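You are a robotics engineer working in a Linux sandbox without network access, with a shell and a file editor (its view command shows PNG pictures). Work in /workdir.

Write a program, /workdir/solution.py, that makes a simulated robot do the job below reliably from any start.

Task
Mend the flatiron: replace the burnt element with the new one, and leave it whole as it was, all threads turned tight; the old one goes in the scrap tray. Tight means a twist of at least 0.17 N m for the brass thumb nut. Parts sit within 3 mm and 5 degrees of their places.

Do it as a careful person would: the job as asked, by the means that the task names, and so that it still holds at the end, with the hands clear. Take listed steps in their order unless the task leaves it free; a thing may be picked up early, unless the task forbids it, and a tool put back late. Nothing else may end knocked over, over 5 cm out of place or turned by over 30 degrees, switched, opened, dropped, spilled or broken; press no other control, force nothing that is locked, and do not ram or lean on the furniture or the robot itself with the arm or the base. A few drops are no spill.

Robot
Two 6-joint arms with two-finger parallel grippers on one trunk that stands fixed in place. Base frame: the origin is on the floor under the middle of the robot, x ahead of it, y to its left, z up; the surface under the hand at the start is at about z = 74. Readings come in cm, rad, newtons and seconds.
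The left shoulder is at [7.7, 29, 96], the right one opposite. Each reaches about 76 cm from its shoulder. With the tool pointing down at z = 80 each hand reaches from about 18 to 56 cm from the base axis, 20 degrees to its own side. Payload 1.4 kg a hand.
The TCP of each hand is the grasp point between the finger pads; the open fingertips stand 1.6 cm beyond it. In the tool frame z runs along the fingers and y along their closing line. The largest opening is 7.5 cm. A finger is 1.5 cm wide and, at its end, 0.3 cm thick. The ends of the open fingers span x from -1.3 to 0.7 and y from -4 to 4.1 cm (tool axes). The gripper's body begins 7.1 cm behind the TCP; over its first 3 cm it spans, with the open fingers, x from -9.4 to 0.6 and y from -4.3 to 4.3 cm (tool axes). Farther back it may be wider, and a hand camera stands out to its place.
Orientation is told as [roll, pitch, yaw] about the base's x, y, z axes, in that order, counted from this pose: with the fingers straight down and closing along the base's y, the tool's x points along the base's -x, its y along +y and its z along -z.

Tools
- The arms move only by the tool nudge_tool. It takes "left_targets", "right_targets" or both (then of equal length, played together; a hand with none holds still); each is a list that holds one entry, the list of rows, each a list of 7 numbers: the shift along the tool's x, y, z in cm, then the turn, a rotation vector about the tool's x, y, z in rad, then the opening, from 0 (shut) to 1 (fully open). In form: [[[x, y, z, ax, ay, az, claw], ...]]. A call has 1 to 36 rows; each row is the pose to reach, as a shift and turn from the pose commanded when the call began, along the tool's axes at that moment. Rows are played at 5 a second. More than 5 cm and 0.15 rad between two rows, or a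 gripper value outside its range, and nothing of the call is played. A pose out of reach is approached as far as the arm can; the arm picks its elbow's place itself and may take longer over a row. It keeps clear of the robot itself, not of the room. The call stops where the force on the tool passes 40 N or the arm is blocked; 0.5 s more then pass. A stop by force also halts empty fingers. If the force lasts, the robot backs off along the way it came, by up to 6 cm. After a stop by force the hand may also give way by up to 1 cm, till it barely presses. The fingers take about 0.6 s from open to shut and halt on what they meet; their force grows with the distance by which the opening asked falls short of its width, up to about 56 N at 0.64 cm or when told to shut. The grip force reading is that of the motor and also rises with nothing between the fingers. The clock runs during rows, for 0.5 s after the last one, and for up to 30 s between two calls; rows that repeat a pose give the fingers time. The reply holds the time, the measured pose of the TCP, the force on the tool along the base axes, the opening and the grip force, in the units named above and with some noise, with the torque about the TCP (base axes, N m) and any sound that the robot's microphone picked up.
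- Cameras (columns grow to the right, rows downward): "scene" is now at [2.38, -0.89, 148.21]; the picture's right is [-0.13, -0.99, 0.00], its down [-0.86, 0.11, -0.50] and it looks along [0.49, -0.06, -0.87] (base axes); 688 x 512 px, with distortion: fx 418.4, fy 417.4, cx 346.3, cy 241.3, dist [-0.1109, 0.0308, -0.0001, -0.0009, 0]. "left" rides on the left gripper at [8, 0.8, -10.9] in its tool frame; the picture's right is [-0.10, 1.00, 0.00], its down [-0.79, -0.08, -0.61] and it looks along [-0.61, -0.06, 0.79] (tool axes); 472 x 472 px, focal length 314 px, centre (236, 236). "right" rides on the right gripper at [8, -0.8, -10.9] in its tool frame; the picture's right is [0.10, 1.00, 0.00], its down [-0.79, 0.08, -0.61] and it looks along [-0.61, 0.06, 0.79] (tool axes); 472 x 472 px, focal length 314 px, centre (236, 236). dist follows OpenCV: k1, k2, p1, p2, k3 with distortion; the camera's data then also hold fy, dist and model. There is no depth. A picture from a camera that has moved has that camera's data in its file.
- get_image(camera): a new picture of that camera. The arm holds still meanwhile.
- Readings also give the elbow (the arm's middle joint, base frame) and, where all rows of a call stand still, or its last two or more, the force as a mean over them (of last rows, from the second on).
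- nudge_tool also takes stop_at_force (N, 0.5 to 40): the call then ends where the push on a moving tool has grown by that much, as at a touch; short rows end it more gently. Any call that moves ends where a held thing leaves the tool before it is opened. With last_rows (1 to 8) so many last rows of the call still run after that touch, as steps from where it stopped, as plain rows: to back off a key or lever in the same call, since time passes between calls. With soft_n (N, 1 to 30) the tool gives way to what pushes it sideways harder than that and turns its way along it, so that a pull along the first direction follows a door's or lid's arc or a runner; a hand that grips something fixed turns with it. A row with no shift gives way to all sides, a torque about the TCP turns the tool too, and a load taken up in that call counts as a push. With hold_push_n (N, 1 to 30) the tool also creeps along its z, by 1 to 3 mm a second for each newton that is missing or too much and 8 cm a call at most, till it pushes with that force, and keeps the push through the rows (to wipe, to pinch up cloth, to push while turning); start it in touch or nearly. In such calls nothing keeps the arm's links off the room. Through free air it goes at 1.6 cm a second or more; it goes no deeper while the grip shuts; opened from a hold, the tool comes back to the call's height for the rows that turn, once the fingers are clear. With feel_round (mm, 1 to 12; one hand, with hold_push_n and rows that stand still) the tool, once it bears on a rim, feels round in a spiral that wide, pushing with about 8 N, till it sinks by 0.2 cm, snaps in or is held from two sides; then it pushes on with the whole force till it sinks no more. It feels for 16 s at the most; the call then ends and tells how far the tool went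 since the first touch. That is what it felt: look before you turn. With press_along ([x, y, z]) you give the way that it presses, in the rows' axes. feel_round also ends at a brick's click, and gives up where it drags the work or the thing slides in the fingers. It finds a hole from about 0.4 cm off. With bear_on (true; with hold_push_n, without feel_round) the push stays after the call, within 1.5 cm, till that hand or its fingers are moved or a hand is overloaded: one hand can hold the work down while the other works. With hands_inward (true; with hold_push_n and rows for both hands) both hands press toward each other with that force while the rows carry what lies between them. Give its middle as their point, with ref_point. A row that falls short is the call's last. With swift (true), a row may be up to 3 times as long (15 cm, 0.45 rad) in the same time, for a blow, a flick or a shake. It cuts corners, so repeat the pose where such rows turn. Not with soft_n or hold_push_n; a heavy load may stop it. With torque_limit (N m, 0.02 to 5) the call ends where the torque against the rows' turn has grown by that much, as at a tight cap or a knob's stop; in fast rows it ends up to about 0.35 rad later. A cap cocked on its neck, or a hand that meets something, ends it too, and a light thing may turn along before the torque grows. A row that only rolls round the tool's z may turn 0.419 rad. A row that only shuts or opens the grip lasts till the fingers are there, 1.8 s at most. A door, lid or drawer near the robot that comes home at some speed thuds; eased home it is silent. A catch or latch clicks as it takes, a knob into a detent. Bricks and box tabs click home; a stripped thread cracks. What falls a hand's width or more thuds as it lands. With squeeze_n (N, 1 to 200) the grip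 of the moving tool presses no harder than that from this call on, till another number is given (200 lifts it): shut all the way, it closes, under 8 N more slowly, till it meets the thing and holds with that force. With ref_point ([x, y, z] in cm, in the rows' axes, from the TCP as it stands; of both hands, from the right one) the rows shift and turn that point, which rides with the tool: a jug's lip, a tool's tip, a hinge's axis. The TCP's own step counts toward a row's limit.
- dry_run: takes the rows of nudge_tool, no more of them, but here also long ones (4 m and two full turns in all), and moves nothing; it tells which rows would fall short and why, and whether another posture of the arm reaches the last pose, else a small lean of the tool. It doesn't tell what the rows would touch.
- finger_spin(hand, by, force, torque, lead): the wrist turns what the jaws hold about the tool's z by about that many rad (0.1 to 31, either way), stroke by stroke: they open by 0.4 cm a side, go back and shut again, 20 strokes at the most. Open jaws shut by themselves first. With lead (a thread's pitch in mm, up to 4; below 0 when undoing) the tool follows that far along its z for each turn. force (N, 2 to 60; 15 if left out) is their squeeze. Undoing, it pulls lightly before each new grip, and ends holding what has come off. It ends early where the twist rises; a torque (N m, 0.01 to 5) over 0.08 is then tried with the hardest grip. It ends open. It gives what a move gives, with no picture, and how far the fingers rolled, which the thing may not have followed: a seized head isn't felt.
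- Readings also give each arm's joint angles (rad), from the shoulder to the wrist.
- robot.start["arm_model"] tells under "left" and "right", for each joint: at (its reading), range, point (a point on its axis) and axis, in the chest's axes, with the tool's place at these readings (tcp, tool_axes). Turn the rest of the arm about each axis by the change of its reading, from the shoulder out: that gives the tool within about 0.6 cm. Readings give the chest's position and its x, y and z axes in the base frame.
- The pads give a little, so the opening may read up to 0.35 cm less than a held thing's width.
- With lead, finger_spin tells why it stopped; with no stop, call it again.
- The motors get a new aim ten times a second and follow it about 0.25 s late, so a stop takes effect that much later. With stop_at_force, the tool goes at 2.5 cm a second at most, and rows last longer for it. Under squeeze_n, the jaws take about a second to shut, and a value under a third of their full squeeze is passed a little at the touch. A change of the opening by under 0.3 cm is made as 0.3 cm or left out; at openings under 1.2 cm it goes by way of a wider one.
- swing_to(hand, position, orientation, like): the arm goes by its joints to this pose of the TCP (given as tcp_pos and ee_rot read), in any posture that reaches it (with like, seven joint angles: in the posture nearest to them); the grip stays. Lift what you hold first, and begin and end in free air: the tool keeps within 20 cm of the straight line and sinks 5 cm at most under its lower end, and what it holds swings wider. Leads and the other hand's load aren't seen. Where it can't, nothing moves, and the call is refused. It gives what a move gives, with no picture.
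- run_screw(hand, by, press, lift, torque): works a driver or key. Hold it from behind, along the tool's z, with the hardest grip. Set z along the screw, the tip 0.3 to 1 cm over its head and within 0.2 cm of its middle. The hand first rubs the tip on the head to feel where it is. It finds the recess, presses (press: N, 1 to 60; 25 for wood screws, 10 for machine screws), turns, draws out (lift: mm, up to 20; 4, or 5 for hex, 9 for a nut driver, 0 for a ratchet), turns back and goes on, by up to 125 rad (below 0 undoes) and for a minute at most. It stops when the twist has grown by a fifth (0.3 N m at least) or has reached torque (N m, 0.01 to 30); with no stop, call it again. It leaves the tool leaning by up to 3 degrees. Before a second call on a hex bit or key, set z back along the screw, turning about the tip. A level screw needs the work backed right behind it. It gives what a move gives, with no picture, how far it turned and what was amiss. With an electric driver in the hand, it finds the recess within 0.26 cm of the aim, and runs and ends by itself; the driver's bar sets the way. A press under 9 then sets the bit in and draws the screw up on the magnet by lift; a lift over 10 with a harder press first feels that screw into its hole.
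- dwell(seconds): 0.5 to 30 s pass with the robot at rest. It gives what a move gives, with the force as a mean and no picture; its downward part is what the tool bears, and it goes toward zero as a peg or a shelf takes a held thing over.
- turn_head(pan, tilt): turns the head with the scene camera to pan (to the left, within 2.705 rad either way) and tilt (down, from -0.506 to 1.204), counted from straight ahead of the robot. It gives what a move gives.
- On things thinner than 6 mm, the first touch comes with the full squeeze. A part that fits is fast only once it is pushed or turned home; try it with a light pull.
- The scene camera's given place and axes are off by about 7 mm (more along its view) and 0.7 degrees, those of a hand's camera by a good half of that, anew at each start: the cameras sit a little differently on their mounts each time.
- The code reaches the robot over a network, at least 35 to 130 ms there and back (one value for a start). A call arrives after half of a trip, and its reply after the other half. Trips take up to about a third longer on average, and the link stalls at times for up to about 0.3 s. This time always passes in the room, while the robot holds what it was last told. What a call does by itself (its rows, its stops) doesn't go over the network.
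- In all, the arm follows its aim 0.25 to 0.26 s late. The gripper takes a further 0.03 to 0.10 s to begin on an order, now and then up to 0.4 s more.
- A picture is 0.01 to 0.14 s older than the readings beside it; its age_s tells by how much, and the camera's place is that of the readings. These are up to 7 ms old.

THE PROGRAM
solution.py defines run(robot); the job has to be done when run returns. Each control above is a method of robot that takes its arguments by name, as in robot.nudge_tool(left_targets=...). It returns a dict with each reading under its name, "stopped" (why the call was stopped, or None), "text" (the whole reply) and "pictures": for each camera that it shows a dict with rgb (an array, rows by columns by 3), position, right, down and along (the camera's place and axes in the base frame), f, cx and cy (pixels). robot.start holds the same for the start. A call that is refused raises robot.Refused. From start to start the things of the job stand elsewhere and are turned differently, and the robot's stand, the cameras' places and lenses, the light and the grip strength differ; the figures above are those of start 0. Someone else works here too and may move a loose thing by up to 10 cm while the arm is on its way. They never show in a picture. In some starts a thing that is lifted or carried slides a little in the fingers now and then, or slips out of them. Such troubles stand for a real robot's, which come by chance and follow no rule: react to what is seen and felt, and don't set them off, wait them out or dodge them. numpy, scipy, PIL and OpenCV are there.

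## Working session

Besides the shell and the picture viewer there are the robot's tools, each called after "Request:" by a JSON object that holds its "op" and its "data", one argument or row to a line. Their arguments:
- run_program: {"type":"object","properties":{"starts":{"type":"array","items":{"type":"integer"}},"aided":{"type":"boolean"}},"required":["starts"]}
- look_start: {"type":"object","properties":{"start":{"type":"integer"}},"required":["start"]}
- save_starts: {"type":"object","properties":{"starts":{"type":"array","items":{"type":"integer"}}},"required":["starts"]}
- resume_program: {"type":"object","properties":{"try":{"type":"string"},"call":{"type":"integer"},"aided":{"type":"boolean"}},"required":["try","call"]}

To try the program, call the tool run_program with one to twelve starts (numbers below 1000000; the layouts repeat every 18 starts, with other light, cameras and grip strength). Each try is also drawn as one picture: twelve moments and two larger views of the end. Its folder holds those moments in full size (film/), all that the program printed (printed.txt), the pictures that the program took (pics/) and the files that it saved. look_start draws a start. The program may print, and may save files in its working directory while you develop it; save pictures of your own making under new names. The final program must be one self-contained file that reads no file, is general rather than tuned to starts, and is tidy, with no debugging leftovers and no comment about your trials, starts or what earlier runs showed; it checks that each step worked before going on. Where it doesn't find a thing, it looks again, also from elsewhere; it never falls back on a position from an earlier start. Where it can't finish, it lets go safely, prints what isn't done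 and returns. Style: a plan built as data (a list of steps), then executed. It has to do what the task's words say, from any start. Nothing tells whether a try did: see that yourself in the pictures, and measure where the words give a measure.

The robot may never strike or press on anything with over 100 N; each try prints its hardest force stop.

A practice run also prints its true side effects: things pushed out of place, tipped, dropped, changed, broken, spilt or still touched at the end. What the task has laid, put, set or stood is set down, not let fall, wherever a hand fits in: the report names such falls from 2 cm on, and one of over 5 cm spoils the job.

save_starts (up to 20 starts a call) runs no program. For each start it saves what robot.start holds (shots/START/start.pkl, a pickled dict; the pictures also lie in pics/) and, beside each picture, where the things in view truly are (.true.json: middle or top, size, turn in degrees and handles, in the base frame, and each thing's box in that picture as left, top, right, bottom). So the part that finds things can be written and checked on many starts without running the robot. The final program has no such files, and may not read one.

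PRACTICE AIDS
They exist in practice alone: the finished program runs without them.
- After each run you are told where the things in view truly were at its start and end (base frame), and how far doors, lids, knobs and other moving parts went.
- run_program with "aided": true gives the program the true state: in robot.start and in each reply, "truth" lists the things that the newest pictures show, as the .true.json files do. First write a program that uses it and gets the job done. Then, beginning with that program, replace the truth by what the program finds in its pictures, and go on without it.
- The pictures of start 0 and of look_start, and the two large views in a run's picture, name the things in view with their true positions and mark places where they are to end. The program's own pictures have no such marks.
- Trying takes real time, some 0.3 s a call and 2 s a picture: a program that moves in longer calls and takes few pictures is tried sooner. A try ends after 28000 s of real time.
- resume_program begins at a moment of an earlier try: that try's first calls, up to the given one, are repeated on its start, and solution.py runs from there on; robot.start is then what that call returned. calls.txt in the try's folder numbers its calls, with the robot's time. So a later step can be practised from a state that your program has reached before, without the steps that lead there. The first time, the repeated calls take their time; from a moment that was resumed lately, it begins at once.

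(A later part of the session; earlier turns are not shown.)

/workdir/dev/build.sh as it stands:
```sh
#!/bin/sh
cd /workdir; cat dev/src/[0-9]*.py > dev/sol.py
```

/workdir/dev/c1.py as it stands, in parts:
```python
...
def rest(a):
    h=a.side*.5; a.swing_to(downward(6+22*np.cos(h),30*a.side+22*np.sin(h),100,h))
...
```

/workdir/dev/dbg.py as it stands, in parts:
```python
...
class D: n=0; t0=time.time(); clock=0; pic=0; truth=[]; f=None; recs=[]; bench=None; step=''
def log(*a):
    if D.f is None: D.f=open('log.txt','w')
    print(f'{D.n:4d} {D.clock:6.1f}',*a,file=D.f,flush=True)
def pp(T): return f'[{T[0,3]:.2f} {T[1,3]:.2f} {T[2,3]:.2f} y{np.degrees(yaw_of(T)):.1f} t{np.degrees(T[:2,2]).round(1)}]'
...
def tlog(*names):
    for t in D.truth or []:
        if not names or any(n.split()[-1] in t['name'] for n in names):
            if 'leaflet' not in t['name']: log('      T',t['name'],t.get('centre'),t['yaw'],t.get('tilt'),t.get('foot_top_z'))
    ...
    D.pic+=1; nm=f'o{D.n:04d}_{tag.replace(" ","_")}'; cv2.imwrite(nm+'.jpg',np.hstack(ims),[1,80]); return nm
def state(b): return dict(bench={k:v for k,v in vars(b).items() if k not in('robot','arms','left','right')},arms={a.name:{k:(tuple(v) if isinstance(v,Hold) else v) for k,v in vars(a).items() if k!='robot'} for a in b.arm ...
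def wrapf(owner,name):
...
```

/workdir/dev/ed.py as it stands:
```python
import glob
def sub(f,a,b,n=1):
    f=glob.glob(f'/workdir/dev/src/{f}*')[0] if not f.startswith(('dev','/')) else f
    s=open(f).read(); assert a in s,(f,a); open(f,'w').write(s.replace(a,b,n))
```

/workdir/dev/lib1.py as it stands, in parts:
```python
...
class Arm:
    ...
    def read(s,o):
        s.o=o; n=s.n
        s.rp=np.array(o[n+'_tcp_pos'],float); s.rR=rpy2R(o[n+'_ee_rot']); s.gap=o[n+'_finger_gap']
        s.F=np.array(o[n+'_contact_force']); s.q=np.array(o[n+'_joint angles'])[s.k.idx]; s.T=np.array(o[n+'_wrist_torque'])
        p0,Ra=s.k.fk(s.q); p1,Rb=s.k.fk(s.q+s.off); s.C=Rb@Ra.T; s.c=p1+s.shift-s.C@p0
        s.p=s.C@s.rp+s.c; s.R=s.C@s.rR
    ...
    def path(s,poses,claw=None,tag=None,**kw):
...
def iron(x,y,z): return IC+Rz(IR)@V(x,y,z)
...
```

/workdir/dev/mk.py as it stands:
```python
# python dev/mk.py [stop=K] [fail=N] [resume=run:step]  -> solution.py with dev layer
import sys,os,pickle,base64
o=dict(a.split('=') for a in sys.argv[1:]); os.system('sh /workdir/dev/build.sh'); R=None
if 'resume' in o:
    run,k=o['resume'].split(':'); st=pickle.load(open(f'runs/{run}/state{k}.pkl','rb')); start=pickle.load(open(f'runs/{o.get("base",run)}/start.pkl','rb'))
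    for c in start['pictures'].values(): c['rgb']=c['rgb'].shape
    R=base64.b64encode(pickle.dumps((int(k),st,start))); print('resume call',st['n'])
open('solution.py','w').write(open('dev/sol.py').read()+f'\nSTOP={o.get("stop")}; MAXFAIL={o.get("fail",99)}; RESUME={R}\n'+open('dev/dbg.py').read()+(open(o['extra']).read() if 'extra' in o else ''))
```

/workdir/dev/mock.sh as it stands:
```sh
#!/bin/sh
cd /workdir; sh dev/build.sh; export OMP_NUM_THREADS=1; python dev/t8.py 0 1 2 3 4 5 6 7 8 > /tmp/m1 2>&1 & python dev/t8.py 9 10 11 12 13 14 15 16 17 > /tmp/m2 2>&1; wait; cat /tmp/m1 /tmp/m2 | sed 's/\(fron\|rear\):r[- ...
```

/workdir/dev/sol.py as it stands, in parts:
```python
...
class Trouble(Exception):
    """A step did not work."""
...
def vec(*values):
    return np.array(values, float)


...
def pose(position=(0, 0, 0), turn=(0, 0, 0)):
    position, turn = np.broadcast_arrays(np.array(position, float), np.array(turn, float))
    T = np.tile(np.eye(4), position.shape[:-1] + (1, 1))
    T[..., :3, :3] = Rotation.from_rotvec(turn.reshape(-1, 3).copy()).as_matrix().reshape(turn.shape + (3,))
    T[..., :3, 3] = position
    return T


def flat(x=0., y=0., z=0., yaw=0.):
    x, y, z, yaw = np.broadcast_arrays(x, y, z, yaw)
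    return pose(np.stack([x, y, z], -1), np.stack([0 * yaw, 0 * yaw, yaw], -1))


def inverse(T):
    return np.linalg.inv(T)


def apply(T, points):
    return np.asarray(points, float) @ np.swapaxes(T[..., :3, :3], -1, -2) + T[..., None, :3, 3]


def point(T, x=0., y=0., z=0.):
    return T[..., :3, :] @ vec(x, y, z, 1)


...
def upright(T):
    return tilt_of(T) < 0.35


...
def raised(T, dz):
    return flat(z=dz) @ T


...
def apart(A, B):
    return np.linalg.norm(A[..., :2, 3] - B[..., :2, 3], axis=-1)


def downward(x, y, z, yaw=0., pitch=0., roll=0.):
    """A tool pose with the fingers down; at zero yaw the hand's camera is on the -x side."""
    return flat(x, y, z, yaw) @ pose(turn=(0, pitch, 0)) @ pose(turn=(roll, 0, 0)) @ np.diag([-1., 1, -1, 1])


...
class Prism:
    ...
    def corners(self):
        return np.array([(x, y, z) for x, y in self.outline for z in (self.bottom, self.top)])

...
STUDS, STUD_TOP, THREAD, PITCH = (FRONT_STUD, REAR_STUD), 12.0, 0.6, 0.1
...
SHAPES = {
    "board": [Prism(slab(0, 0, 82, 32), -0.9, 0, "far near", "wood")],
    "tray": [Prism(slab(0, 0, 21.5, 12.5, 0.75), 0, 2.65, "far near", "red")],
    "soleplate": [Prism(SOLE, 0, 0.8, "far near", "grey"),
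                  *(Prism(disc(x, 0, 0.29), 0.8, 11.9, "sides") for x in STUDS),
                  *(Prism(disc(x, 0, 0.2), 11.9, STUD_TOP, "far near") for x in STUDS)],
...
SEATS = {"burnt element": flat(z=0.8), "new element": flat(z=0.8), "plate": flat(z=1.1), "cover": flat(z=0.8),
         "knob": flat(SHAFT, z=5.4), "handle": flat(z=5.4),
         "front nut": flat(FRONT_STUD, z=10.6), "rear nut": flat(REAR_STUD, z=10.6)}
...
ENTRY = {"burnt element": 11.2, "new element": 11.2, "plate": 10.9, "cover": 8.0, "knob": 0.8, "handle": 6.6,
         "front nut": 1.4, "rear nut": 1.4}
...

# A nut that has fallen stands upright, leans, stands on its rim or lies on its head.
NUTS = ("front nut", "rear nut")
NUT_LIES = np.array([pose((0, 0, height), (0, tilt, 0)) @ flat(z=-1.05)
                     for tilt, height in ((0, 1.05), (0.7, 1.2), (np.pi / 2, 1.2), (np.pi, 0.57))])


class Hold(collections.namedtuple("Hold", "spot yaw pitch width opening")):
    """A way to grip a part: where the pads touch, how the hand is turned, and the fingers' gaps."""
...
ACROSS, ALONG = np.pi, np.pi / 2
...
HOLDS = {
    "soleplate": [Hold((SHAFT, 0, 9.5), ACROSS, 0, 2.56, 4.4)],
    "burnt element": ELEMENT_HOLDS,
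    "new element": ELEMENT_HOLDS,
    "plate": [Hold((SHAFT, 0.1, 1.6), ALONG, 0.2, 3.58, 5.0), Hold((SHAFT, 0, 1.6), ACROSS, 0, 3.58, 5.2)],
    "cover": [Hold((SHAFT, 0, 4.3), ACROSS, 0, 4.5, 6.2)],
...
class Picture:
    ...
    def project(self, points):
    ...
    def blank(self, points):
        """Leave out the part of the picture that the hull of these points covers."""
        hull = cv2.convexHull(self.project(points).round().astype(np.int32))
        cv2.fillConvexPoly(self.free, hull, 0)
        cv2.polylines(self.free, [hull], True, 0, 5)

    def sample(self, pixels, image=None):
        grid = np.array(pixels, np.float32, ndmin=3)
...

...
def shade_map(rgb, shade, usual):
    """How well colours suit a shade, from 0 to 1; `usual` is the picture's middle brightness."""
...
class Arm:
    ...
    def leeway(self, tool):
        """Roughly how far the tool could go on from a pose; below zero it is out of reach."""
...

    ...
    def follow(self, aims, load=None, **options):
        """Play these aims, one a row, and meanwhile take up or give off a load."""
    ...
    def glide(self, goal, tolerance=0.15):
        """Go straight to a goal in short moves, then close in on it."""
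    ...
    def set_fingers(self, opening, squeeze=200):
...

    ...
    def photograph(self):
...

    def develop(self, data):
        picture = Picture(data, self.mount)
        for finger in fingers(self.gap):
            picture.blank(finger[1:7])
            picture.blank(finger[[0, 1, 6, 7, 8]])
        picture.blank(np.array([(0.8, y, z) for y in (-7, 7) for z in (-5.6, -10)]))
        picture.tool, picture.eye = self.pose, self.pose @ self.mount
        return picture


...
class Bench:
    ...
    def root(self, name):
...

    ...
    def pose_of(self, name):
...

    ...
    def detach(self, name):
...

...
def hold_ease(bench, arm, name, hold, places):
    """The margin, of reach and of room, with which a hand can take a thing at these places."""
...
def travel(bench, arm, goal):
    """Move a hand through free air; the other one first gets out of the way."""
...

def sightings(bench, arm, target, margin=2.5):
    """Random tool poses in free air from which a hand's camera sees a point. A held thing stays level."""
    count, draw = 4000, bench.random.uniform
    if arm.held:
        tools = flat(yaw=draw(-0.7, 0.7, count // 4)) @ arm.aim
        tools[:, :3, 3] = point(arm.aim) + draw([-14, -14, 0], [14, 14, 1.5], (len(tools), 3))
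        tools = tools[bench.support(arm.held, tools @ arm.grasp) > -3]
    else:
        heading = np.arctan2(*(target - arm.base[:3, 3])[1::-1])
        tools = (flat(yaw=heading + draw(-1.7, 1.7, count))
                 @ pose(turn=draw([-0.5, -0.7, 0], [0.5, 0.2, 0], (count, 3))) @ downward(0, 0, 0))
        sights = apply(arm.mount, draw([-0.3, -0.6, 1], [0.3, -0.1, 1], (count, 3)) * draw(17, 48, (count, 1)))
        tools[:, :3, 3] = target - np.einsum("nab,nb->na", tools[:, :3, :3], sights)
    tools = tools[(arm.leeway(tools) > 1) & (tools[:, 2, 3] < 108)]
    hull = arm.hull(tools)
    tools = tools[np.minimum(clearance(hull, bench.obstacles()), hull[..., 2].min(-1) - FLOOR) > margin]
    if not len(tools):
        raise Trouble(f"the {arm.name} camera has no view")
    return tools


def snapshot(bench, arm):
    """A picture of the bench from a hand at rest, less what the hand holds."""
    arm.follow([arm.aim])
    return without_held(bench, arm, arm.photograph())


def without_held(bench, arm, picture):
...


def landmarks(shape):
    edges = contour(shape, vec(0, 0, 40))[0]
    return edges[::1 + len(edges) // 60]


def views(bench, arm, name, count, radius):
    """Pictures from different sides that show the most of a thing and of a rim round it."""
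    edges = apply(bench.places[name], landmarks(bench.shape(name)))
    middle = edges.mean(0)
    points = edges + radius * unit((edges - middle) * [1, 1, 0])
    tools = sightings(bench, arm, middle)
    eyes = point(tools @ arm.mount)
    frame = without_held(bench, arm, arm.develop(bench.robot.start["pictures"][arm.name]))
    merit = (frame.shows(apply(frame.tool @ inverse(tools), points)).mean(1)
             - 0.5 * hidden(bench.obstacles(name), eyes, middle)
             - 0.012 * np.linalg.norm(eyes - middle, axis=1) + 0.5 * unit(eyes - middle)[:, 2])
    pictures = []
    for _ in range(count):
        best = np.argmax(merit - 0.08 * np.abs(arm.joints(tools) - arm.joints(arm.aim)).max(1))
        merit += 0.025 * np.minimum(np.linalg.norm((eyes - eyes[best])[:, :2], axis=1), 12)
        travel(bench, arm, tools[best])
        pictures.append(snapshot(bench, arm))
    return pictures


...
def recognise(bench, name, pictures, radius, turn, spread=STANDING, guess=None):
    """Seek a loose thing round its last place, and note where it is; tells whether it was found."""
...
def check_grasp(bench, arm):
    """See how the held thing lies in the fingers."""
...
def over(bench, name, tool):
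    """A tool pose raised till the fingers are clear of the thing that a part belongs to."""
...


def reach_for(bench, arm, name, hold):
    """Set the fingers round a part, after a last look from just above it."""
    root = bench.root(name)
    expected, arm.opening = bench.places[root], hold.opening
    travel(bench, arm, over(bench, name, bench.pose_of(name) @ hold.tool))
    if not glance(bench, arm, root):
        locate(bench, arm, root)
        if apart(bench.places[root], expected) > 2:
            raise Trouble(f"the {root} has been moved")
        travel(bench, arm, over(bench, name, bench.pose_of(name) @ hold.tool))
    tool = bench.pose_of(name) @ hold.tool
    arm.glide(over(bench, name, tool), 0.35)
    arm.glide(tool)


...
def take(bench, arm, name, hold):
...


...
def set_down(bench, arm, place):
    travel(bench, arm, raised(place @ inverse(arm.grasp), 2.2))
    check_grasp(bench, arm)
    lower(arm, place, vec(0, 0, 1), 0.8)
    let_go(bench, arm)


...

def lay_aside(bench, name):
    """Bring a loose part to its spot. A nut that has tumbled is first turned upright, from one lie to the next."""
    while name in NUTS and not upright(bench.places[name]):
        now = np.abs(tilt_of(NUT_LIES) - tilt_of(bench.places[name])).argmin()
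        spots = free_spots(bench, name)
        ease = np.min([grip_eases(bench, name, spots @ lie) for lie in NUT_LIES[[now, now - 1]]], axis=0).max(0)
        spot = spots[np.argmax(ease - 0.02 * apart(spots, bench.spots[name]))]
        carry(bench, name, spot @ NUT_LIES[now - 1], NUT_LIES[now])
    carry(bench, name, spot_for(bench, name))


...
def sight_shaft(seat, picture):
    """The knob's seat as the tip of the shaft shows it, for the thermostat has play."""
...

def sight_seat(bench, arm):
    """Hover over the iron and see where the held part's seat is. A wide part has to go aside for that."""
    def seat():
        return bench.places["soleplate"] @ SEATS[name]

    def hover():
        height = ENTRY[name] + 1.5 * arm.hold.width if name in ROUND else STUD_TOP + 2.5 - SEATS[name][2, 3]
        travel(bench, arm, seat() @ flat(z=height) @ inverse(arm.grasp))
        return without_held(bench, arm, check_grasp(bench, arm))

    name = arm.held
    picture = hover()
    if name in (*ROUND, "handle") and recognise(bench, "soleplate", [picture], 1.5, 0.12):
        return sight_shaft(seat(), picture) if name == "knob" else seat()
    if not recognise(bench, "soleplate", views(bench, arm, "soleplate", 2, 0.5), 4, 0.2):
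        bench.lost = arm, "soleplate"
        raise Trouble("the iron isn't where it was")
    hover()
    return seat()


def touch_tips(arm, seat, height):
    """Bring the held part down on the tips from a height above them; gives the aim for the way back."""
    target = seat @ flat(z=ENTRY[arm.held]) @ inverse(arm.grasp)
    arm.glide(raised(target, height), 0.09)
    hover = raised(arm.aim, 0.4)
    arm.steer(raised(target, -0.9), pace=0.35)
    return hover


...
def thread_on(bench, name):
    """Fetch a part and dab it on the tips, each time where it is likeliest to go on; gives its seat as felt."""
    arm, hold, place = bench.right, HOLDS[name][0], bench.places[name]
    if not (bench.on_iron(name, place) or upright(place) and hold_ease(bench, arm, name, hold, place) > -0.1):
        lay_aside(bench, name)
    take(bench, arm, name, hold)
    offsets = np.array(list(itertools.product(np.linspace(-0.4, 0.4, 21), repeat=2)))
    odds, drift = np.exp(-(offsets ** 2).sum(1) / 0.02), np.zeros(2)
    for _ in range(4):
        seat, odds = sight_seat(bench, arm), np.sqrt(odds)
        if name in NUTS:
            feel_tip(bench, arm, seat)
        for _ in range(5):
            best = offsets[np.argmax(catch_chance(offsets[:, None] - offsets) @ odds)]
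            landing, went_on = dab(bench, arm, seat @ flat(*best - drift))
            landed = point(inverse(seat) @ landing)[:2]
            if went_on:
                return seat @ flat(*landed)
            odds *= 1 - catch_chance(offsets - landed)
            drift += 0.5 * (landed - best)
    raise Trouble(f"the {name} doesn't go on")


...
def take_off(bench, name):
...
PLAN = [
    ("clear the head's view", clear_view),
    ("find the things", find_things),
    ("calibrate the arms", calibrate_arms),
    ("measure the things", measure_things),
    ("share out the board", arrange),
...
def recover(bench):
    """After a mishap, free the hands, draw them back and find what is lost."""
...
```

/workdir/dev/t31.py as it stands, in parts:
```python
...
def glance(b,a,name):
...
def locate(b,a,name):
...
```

```bash
cd /workdir; echo "hover recognise failures:"; for f in runs/02[0-2]*/log.txt runs/019*/log.txt; do grep -B6 "SEE soleplate False" $f | grep -c GRASP; done | tr '\n' ' '; cat > /tmp/e.py <<'E'
import sys,re; sys.path.insert(0,'/workdir/dev')
from ed import sub
def cut(f,a,b,new):
    import glob; f=glob.glob(f'/workdir/dev/src/{f}*')[0]; s=open(f).read(); i=s.index(a); j=s.index(b,i); open(f,'w').write(s[:i]+new+s[j:])
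cut('70','def reach_for','    tool = bench.pose_of(name) @ hold.tool','''def look_down_on(bench, arm, name, tool):
    """See where a loose thing is from just above a tool pose, which is given in the thing's frame."""
    expected = bench.places[name]
    travel(bench, arm, over(bench, name, expected @ tool))
    if not glance(bench, arm, name):
        locate(bench, arm, name)
        if apart(bench.places[name], expected) > 2:
            raise Trouble(f"the {name} has been moved")
        travel(bench, arm, over(bench, name, bench.places[name] @ tool))


def reach_for(bench, arm, name, hold):
    """Set the open fingers round a part, after a last look."""
    root, arm.opening = bench.root(name), hold.opening
    look_down_on(bench, arm, root, inverse(bench.places[root]) @ bench.pose_of(name) @ hold.tool)
''')
cut('70','def sight_seat','def touch_tips','''def hover_over_seat(bench, arm):
    """Bring the held part over its seat, and give that. A narrow part leaves the camera a view of the iron."""
    name = arm.held
    height = ENTRY[name] + 1.5 * arm.hold.width if name in ROUND else STUD_TOP + 2.5 - SEATS[name][2, 3]
    travel(bench, arm, bench.places["soleplate"] @ raised(SEATS[name], height) @ inverse(arm.grasp))
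    picture = check_grasp(bench, arm)
    for prism in SHAPES[name]:
        picture.blank(apply(picture.tool @ arm.grasp, prism.corners()))
    if name in NARROW and not recognise(bench, "soleplate", [picture], 1.5, 0.12):
        bench.lost = arm, "soleplate"
        raise Trouble("the iron isn't where it was")
    seat = bench.places["soleplate"] @ SEATS[name]
    return sight_shaft(seat, picture) if name == "knob" else seat


''')
sub('70','''        lay_aside(bench, name)
    take(bench, arm, name, hold)
    offsets''','''        lay_aside(bench, name)
    if name not in NARROW:
        look_down_on(bench, arm, "soleplate", SEATS[name] @ hold.tool)
    take(bench, arm, name, hold)
    offsets''')
sub('70','''    for _ in range(4):
        seat, odds = sight_seat(bench, arm), np.sqrt(odds)''','''    for _ in range(4 if name in NARROW else 2):
        seat, odds = hover_over_seat(bench, arm), np.sqrt(odds)''')
sub('70','vec(0, 0, 1), 0.8)','vec(0, 0, 1), 1.2)')
cut('60','ROUND = ','LYING, ','')
sub('25','''# A nut that has fallen stands upright, leans, stands on its rim or lies on its head.
NUTS = ("front nut", "rear nut")
''','''NUTS = ("front nut", "rear nut")
ROUND = ("knob", *NUTS)
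NARROW = ("handle", *ROUND)

# A nut that has fallen stands upright, leans, stands on its rim or lies on its head.
''')
cut('60','def sightings','    tools = tools[(arm.leeway(tools) > 1)','''def sightings(bench, arm, target, margin=2.5):
    """Random tool poses in free air from which a hand's camera sees a point."""
    count, draw = 4000, bench.random.uniform
    heading = np.arctan2(*(target - arm.base[:3, 3])[1::-1])
    tools = (flat(yaw=heading + draw(-1.7, 1.7, count))
             @ pose(turn=draw([-0.5, -0.7, 0], [0.5, 0.2, 0], (count, 3))) @ downward(0, 0, 0))
    sights = apply(arm.mount, draw([-0.3, -0.6, 1], [0.3, -0.1, 1], (count, 3)) * draw(17, 48, (count, 1)))
    tools[:, :3, 3] = target - np.einsum("nab,nb->na", tools[:, :3, :3], sights)
''')
cut('60','def snapshot','def landmarks','')
sub('60','''without_held(bench, arm, arm.develop(bench.robot.start["pictures"][arm.name]))''','''arm.develop(bench.robot.start["pictures"][arm.name])''')
sub('40','''    def develop(self, data):''','''    def snapshot(self):
        """A picture taken when the hand has come to rest."""
        self.follow([self.aim])
        return self.photograph()

    def develop(self, data):''')
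sub('60','snapshot(bench, arm)','arm.snapshot()',9); sub('80','snapshot(bench, arm)','arm.snapshot()',9)
sub('dev/dbg.py',"dict(bench={k:v for k,v","dict(bench={k:(None if k=='lost' else v) for k,v")
E
python /tmp/e.py; grep -n -E "without_held|sight_seat|snapshot\(b" dev/src/* dev/dbg.py dev/t8.py dev/t31.py; sh dev/mock.sh
```

```text
hover recognise failures:
0 0 0 0 0 0 0 0 0 0 0 0 0 0 0 0 0 0 0 0 0 0 0 0 0 0 0 0 0 0 0 0 0 0 0 0 0 0 0 0 0 896 623 arr 7s 3 2.1 [296, 767, 921, 164] iron [ 27.2 -29.7] -129 sole:r3.1/-0.12 burn:l0.0/-0.01999999999999999 sole:r3.1/-0.12
1 889 623 arr 5s 1 2.5 [300, 868, 905, 122] iron [ 29.8 -34.1] -107 sole:r0.0/0.0 burn:l1.6/-0.48 sole:r3.1/0.0
2 907 625 arr 5s 1 2.1 [297, 770, 926, 161] iron [ 26.7 -39.1] -129 sole:r3.1/-0.12 burn:l1.6/-0.6 sole:r3.1/-0.12
3 894 623 arr 5s 1 2.2 [263, 880, 1051, 147] iron [ 34.  -21.7] -110 sole:r3.1/-0.12 burn:l3.1/0.1 sole:r3.1/-0.12
4 905 623 arr 5s 1 2.2 [300, 833, 1046, 206] iron [ 28.5 -39.3] -115 sole:r0.0/0.12 burn:l0.0/-0.01999999999999999 sole:r0.0/0.12
5 926 641 arr 24s 16 1.7 [177, 914, 1090, 111] iron [ 37.2 -26.6] -122 sole:r3.1/0.0 burn:r1.6/0.0 burn:l1.6/-0.36 sole:r3.1/0.0
6 917 640 arr 5s 1 2.3 [300, 929, 971, 144] iron [ 33.  -21.3] -109 sole:r3.1/0.0 burn:r1.6/0.0 burn:l0.0/-0.01999999999999999 sole:r3.1/0.0
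7 967 676 arr 24s 16 1.6 [148, 930, 1078, 158] iron [ 36.9 -22. ] -115 sole:r3.1/-0.24 new :r1.6/-0.36 new :r3.1/-0.01999999999999999 burn:r1.6/-0.12 burn:l1.6/-0.36 sole:r3.1/-0.24
8 902 626 arr 8s 4 2.2 [255, 789, 1001, 230] iron [ 29.7 -13.1] -91 sole:l0.0/-0.36 burn:l1.6/0.0 sole:l0.0/-0.36
9 886 626 arr 4s 1 2.1 [293, 784, 862, 155] iron [ 26.5 -18.1] -113 sole:r3.1/0.0 burn:l0.0/0.45999999999999996 sole:r3.1/0.0
10 928 641 arr 5s 1 2.2 [300, 696, 786, 154] iron [ 27.2 -22.1] -125 sole:r3.1/0.0 burn:r0.0/0.45999999999999996 burn:l0.0/0.33999999999999997 sole:r3.1/0.0
11 911 642 arr 4s 1 2.5 [300, 773, 823, 111] iron [ 27.2 -29. ] -119 sole:r3.1/0.0 burn:r1.6/0.12 burn:l0.0/-0.13999999999999999 sole:r3.1/0.0
12 887 623 arr 6s 2 2.5 [287, 838, 1047, 135] iron [ 29.5 -23.3] -102 sole:r3.1/-0.12 burn:l0.0/-0.01999999999999999 sole:r3.1/-0.12
13 920 642 arr 5s 1 2.4 [287, 824, 934, 130] iron [ 26.7 -26.2] -102 sole:r3.1/0.0 burn:r1.6/0.12 burn:l0.0/-0.01999999999999999 sole:r3.1/0.0
14 928 646 arr 22s 16 1.3 [158, 577, 772, 91] iron [ 25.6 -22.3] -106 sole:r3.1/-0.24 burn:l1.6/-0.24 burn:r0.0/-0.74 sole:r3.1/-0.24
15 900 623 arr 5s 1 2.2 [286, 848, 1052, 204] iron [ 30.  -29.4] -121 sole:r3.1/-0.36 burn:l0.0/-0.01999999999999999 sole:r3.1/-0.36
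16 900 621 arr 4s 1 2.5 [288, 875, 908, 153] iron [ 30.8 -31.8] -115 sole:r3.1/0.0 burn:r-1.6/-0.48 sole:r3.1/0.0
17 955 665 arr 23s 16 0.9 [58, 886, 1131, 112] iron [ 39.7 -26.1] -118 sole:r3.1/-0.12 new :r1.6/-0.36 burn:r1.6/-0.12 burn:l1.6/-0.48 sole:r3.1/-0.24
```

```bash
cd /workdir; sed -n '/STEP 9 /,/STEP 10 /p' runs/018_start4/log.txt | grep -v -E "T (brass|black|scrap|iron rep|new|burnt|thermo|chrome|sole)" | sed -E 's/^ *([0-9]+) +([0-9.]+) +/\1 \2 /; s/ +/ /g; s/lag .* g / g /' | cut -c1-150 | sed -n '7,34p'; for r in 020_start48 020_start51 022_start84; do sed -n '/STEP 8 /,/STEP 9 /p' runs/$r/log.txt | grep -E "grip/set|lift|TROUBLE|T black|SITS" | head -10| sed -E 's/^ *([0-9]+) +([0-9.]+) +/\1 \2 /; s/ +/ /g; s/lag .* g / g /' | cut -c1-120; done
```

```text
340 513.7 r ut/take_off/take/reach_for/glide/steer 3 [28.17 -33.16 86.02 y-111.4 t[-1.2 -0.2]]  g 5.59 0.1
341 514.9 r ut/take_off/take/reach_for/glide/steer 3 [28.29 -33.16 83.64 y-111.4 t[-1.4 -0.2]]  g 5.59 0.1
342 516.1 r ut/take_off/take/reach_for/glide/steer 3 [28.17 -33.17 81.41 y-111.7 t[-1.4 -0.2]]  g 5.59 0.0
343 517.3 r rry_out/take_off/take/grip/set_fingers 1 [28.10 -33.17 81.35 y-111.7 t[-1.4 -0.2]]  g 3.88 42.8
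344 518.1 r run/carry_out/take_off/take/lift 1 [27.96 -33.15 81.47 y-111.7 t[-1.7 -0.2]]  g 3.88 43.6
345 519.1 r rry_out/take_off/take/lift/glide/steer 2 [28.05 -33.16 82.95 y-111.6 t[-1.6 -0.2]]  g 3.88 43.0
346 520.1 r rry_out/take_off/take/lift/glide/steer 2 [28.09 -33.19 84.16 y-111.6 t[-1.5 -0.3]]  g 3.17 0.0
346 520.1 TROUBLE the knob has slipped
346 520.1 RECOVER
346 520.1 T red heat knob [28.0, -32.9, 80.9] -113.0 0 [80.3, 81.6]
347 521.1 r carry_out/recover/set_fingers 1 [28.17 -33.15 84.34 y-111.8 t[-1.3 -0.2]]  g 4.39 0.0
348 522.3 r carry_out/recover/withdraw/travel 3 [28.14 -33.17 90.03 y-111.8 t[-1.3 -0.3]]  g 4.39 0.1
349 525.9 r arry_out/recover/withdraw/travel/swing 15 [27.05 -41.86 99.72 y152.0 t[ 8.2 -4.3]]  g 4.39 0.0
351 527.5 STEP 10 take off the cover 1653
286 425.1 r rry_out/take_off/take/grip/set_fingers 1 [29.41 -34.34 85.61 y-90.6 t[-0.2 -0.3]]  g 2.55 49.4
287 426.1 r run/carry_out/take_off/take/lift 1 [29.39 -34.33 85.71 y-90.4 t[-0.4 -0.3]]  g 2.55 50.1
288 427.3 r rry_out/take_off/take/lift/glide/steer 3 [29.41 -34.33 87.78 y-90.5 t[-0.3 -0.3]]  g 2.55 49.8
289 428.7 TROUBLE the right arm was stopped: stopped in row 3 (right hand): the held thing left the tool; the commanded 
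289 428.7 r rry_out/take_off/take/lift/glide/steer 3 [29.46 -34.32 90.12 y-90.4 t[-0.2 -0.3]]  g 0.0 39.0
289 428.7 T black iron handle [29.7, -33.0, 82.9] -89.0 0 [80.3, 85.5]
300 441.6 SITS handle True [ 0.04 0.03 -0.03][-0.1 -0.5 -0.4] 0.91 1.0 o0300_sits_handle
300 441.6 T black iron handle [29.7, -33.0, 82.9] -89.0 0 [80.3, 85.5]
308 452.5 r rry_out/take_off/take/grip/set_fingers 1 [29.37 -34.29 85.49 y-90.3 t[-0.7 -0.4]]  g 2.55 50.3
309 453.3 r run/carry_out/take_off/take/lift 1 [29.33 -34.28 85.56 y-90.1 t[-0.9 -0.4]]  g 2.55 50.1
288 440.8 r rry_out/take_off/take/grip/set_fingers 1 [29.99 -21.79 85.45 y-106.4 t[-0.4 -0.2]]  g 2.56 41.2
289 441.6 r run/carry_out/take_off/take/lift 1 [29.91 -21.80 85.61 y-106.3 t[-0.8 -0.3]]  g 2.56 41.0
290 442.8 r rry_out/take_off/take/lift/glide/steer 3 [29.96 -21.80 87.72 y-106.5 t[-0.6 -0.4]]  g 1.89 0.0
291 443.7 TROUBLE the right arm was stopped: stopped in row 1 (right hand): the held thing left the tool; the commanded 
291 443.7 r rry_out/take_off/take/lift/glide/steer 3 [30.02 -21.78 88.01 y-106.5 t[-0.4 -0.2]]  g 0.0 0.4
291 443.7 T black iron handle [31.2, -21.8, 82.9] -106.0 0 [80.3, 85.5]
302 457.2 SITS handle True [-0.01 -0.06 0.04][-0.5 -0. 0.2] 0.94 1.0 o0302_sits_handle
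302 457.2 T black iron handle [31.2, -21.8, 82.9] -106.0 0 [80.3, 85.5]
310 468.9 r rry_out/take_off/take/grip/set_fingers 1 [30.04 -21.81 85.48 y-106.2 t[-0.5 -0.3]]  g 2.56 41.8
311 469.8 r run/carry_out/take_off/take/lift 1 [30.00 -21.83 85.58 y-106.1 t[-0.6 -0.5]]  g 2.56 41.0
287 418.5 r rry_out/take_off/take/grip/set_fingers 1 [29.49 -26.19 85.43 y-88.1 t[ 0.1 -0.2]]  g 2.54 50.2
288 419.3 r carry_out/take_off/take/lift 1 [29.44 -26.23 85.57 y-88.0 t[-0.1 -0.2]]  g 2.54 50.4
289 420.5 r take_off/take/lift/glide/steer 3 [29.39 -26.23 87.67 y-88.0 t[-0.1 -0.2]]  g 2.54 49.5
290 421.7 r take_off/take/lift/glide/steer 3 [29.52 -26.16 89.92 y-88.0 t[-0.1 -0.2]]  g 2.58 0.0
291 422.2 TROUBLE the right arm was stopped: stopped in row 1 (right hand): the held thing left the tool; the commanded 
291 422.2 r take_off/take/lift/glide/steer 3 [29.59 -26.13 90.16 y-88.0 t[ 0. -0.1]]  g 0.0 36.2
291 422.2 T black iron handle [29.4, -25.0, 82.9] -88.0 0 [80.3, 85.5]
301 434.5 SITS handle True [-0.01 0.05 -0.01][ 0.2 0.2 -0.2] 0.93 1.0 o0301_sits_handle
301 434.5 T black iron handle [29.4, -25.0, 82.9] -88.0 0 [80.3, 85.5]
309 444.1 r rry_out/take_off/take/grip/set_fingers 1 [29.50 -26.13 85.30 y-88.7 t[ 0.3 -0.1]]  g 2.54 50.2
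```

```bash
cd /workdir; cat > /tmp/e.py <<'E'
import sys,re; sys.path.insert(0,'/workdir/dev')
from ed import sub
sub('60','''def find_lost(bench, arm, name):''','''def knob_perches(bench, pictures):
    """Whether pictures show the knob's colour on the shaft."""
    face = apply(raised(bench.pose_of("knob"), 0.4), SHAPES["knob"][0].face())
    return np.mean([shade_map(picture.sample(picture.project(face)), "red", 1) for picture in pictures]) > 0.6


def find_lost(bench, arm, name):''')
sub('60','''may be in its seat; else''','''may be in or on its seat; else''')
sub('60','''        bench.detach(name)
        bench.places[name] = lying''','''        bench.detach(name)
        if name == "knob" and knob_perches(bench, pictures):
            return
        bench.places[name] = lying''')
sub('70','''    if not (bench.on_iron(name, place) or upright(place) and hold_ease(bench, arm, name, hold, place) > -0.1):''','''    if not upright(place) or hold_ease(bench, arm, name, hold, place) < -0.1:''')
sub('70','''    rise = ENTRY[name] + 2.2 if bench.on_iron(name, bench.pose_of(name)) else 3.
    arm.origin = bench.places.get(name)
    bench.detach(name)
''','''    bench.detach(name)
    on_iron = bench.on_iron(name, bench.places[name])
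    rise, arm.origin = (ENTRY[name] + 2.2, None) if on_iron else (3., bench.places[name])
''')
sub('80','''    if name in bench.carrier:
        return
    seat = thread_on''','''    if name in bench.carrier:
        return
    if bench.on_iron(name, bench.places[name]):
        take_off(bench, name)
    seat = thread_on''')
sub('80','''    name = arm.held
    if name and abs(''','''    name = arm.held
    if name:
        arm.follow([arm.aim] * 2)
    if name and abs(''')
E
python /tmp/e.py; cat dev/x_tumble.py
```

```text
def tumble(bench):
    n='front nut'; k=1+int(abs(bench.robot.start['left_tcp_pos'][0]*100))%3; log('TUMBLE',k)
    try:
        for now in range(k):
            spots = free_spots(bench, n)
            ease = np.min([grip_eases(bench, n, spots @ lie) for lie in NUT_LIES[[now, now + 1]]], axis=0).max(0)
            carry(bench, n, spots[np.argmax(ease - 0.02 * apart(spots, bench.spots[n]))] @ NUT_LIES[now + 1], NUT_LIES[now])
    except Trouble: recover(bench)
    log('TUMBLED'); bench.places[n]=level(bench.places[n],FLOOR)@flat(1.5,1); bench.lost=bench.right,n
def tumble_once(bench):
    if not getattr(D,'tumbled',0): D.tumbled=1; tumble(bench)
    recover(bench)
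PLAN[19:22]=[PLAN[20],PLAN[21],("lay the nut over",tumble_once),PLAN[19]]
TITLES=[s[0] for s in PLAN]+["let go safely"]
```

```bash
cd /workdir; cat > dev/x_perch.py <<'E'

def perch(bench):
    arm=bench.right; n='knob'
    if not getattr(D,'perched',0):
        D.perched=1; r=np.random.default_rng(int(abs(bench.robot.start['left_tcp_pos'][0]*100))); a=r.uniform(0,6.3); d=r.uniform(.3,.7); log('PERCH',d,a)
        take(bench,arm,n,HOLDS[n][0]); seat=hover_over_seat(bench,arm)
        arm.glide(seat@flat(d*np.cos(a),d*np.sin(a),ENTRY[n]+.25)@inverse(arm.grasp)); arm.set_fingers(5.6)
    recover(bench); log('PERCHED',n in bench.carrier,pp(bench.pose_of(n))); tlog(n,'soleplate')
PLAN[17:17]=[("set the knob askew",perch)]
TITLES=[s[0] for s in PLAN]+["let go safely"]
E
sh dev/build.sh; cd dev; export OMP_NUM_THREADS=1; python t31.py 4 2 0.2 021_start68 022_start76 > /tmp/a1 2>&1 & python t31.py 4 2 0.2 022_start89 022_start83 > /tmp/a2 2>&1; wait; cat /tmp/a1 /tmp/a2; cd ..; python dev/mk.py extra=dev/x_perch.py; rm -rf dev/src_023; cp -r dev/src dev/src_023; df -h /workdir | tail -1
```

```text
021_start68 4 ok 1.3 
021_start68 5 ok 1.6 
022_start76 4 ok 2.3 
022_start76 5 ok 2.1 
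022_start89 4 ok 0.4 
022_start89 5 ok 0.4 [put on the plate: there is no room for the plate. x1]
022_start83 4 ok 2.5 
022_start83 5 ok 2.5 
/dev/vda        252G  6.5G   75G   8% /
```

```bash
cd /workdir; for f in runs/02[12]*/log.txt; do sed -n '/STEP 15/,/STEP 16/p' $f | grep -m1 "SEE plate" | sed -E 's/.* d \[([^]]*)\]\[([^]]*)\].*/\1 \2/'; done | python -c "
import sys,numpy as np
A=np.loadtxt(sys.stdin); print(np.sort(np.linalg.norm(A[:,:2],axis=1)).round(1),np.sort(A[:,5]))"; python - <<'E'
import sys; sys.path.insert(0,'/workdir/dev')
from ed import sub
sub('50','''    holds = [HOLDS[name][0]] + [WEDGE._replace(opening=WEDGE.width)] * (name == "plate")
    return [(hold.tool, hold.opening, 5.) for hold in holds]''','''    hold = HOLDS[name][0]
    prying = [(WEDGE.tool, WEDGE.width, 5.), (PRIED["plate"] @ hold.tool, hold.opening, 5.)]
    return [(hold.tool, hold.opening, 5.)] + prying * (name == "plate")''')
sub('25','''WEDGE = Hold((-5, 0.1, 1.7), ALONG, 0.17, 6.0, 2.6)
''','''
# The fingers are spread between the burnt element's terminals and the plate's block; that shifts both.
WEDGE = Hold((-5, 0.1, 1.7), ALONG, 0.17, 6.0, 2.6)
PRIED = {"plate": flat(1.4), "burnt element": flat(-0.8)}
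''')
sub('80','''    bench.places["plate"] = bench.places["plate"] @ flat(1.4)
    bench.places["burnt element"] = bench.places["burnt element"] @ flat(-0.8)
''','''    for name, shift in PRIED.items():
        bench.places[name] = bench.places[name] @ shift
''')
E
sh dev/build.sh; cd dev; export OMP_NUM_THREADS=1; python t31.py 4 2 0.2 021_start68 022_start77 > /tmp/a1 2>&1 & python t31.py 4 4 0.2 022_start89 > /tmp/a2 2>&1; wait; cat /tmp/a1 /tmp/a2; cd ..; python dev/mk.py extra=dev/x_perch.py; rm -rf dev/src_023; cp -r dev/src dev/src_023
```

```text
[0.  0.  0.  0.1 0.1 0.1 0.1 0.1 0.1 0.2 0.2 0.2 0.2 0.2 0.2 0.3 0.3 0.3
 0.3 0.3] [-2.4 -2.1 -1.9 -1.9 -1.8 -1.8 -1.8 -1.8 -1.7 -1.7 -1.7 -1.6 -1.6 -1.5
 -1.5 -1.5 -1.4 -1.3 -1.2 -1.1]
021_start68 4 ok 1.6 
021_start68 5 ok 1.4 
022_start77 4 ok 0.8 
022_start77 5 ok 0.8 
022_start89 4 ok 0.4 
022_start89 5 ok 0.4 
022_start89 6 ok 0.4 
022_start89 7 ok 0.4 
```

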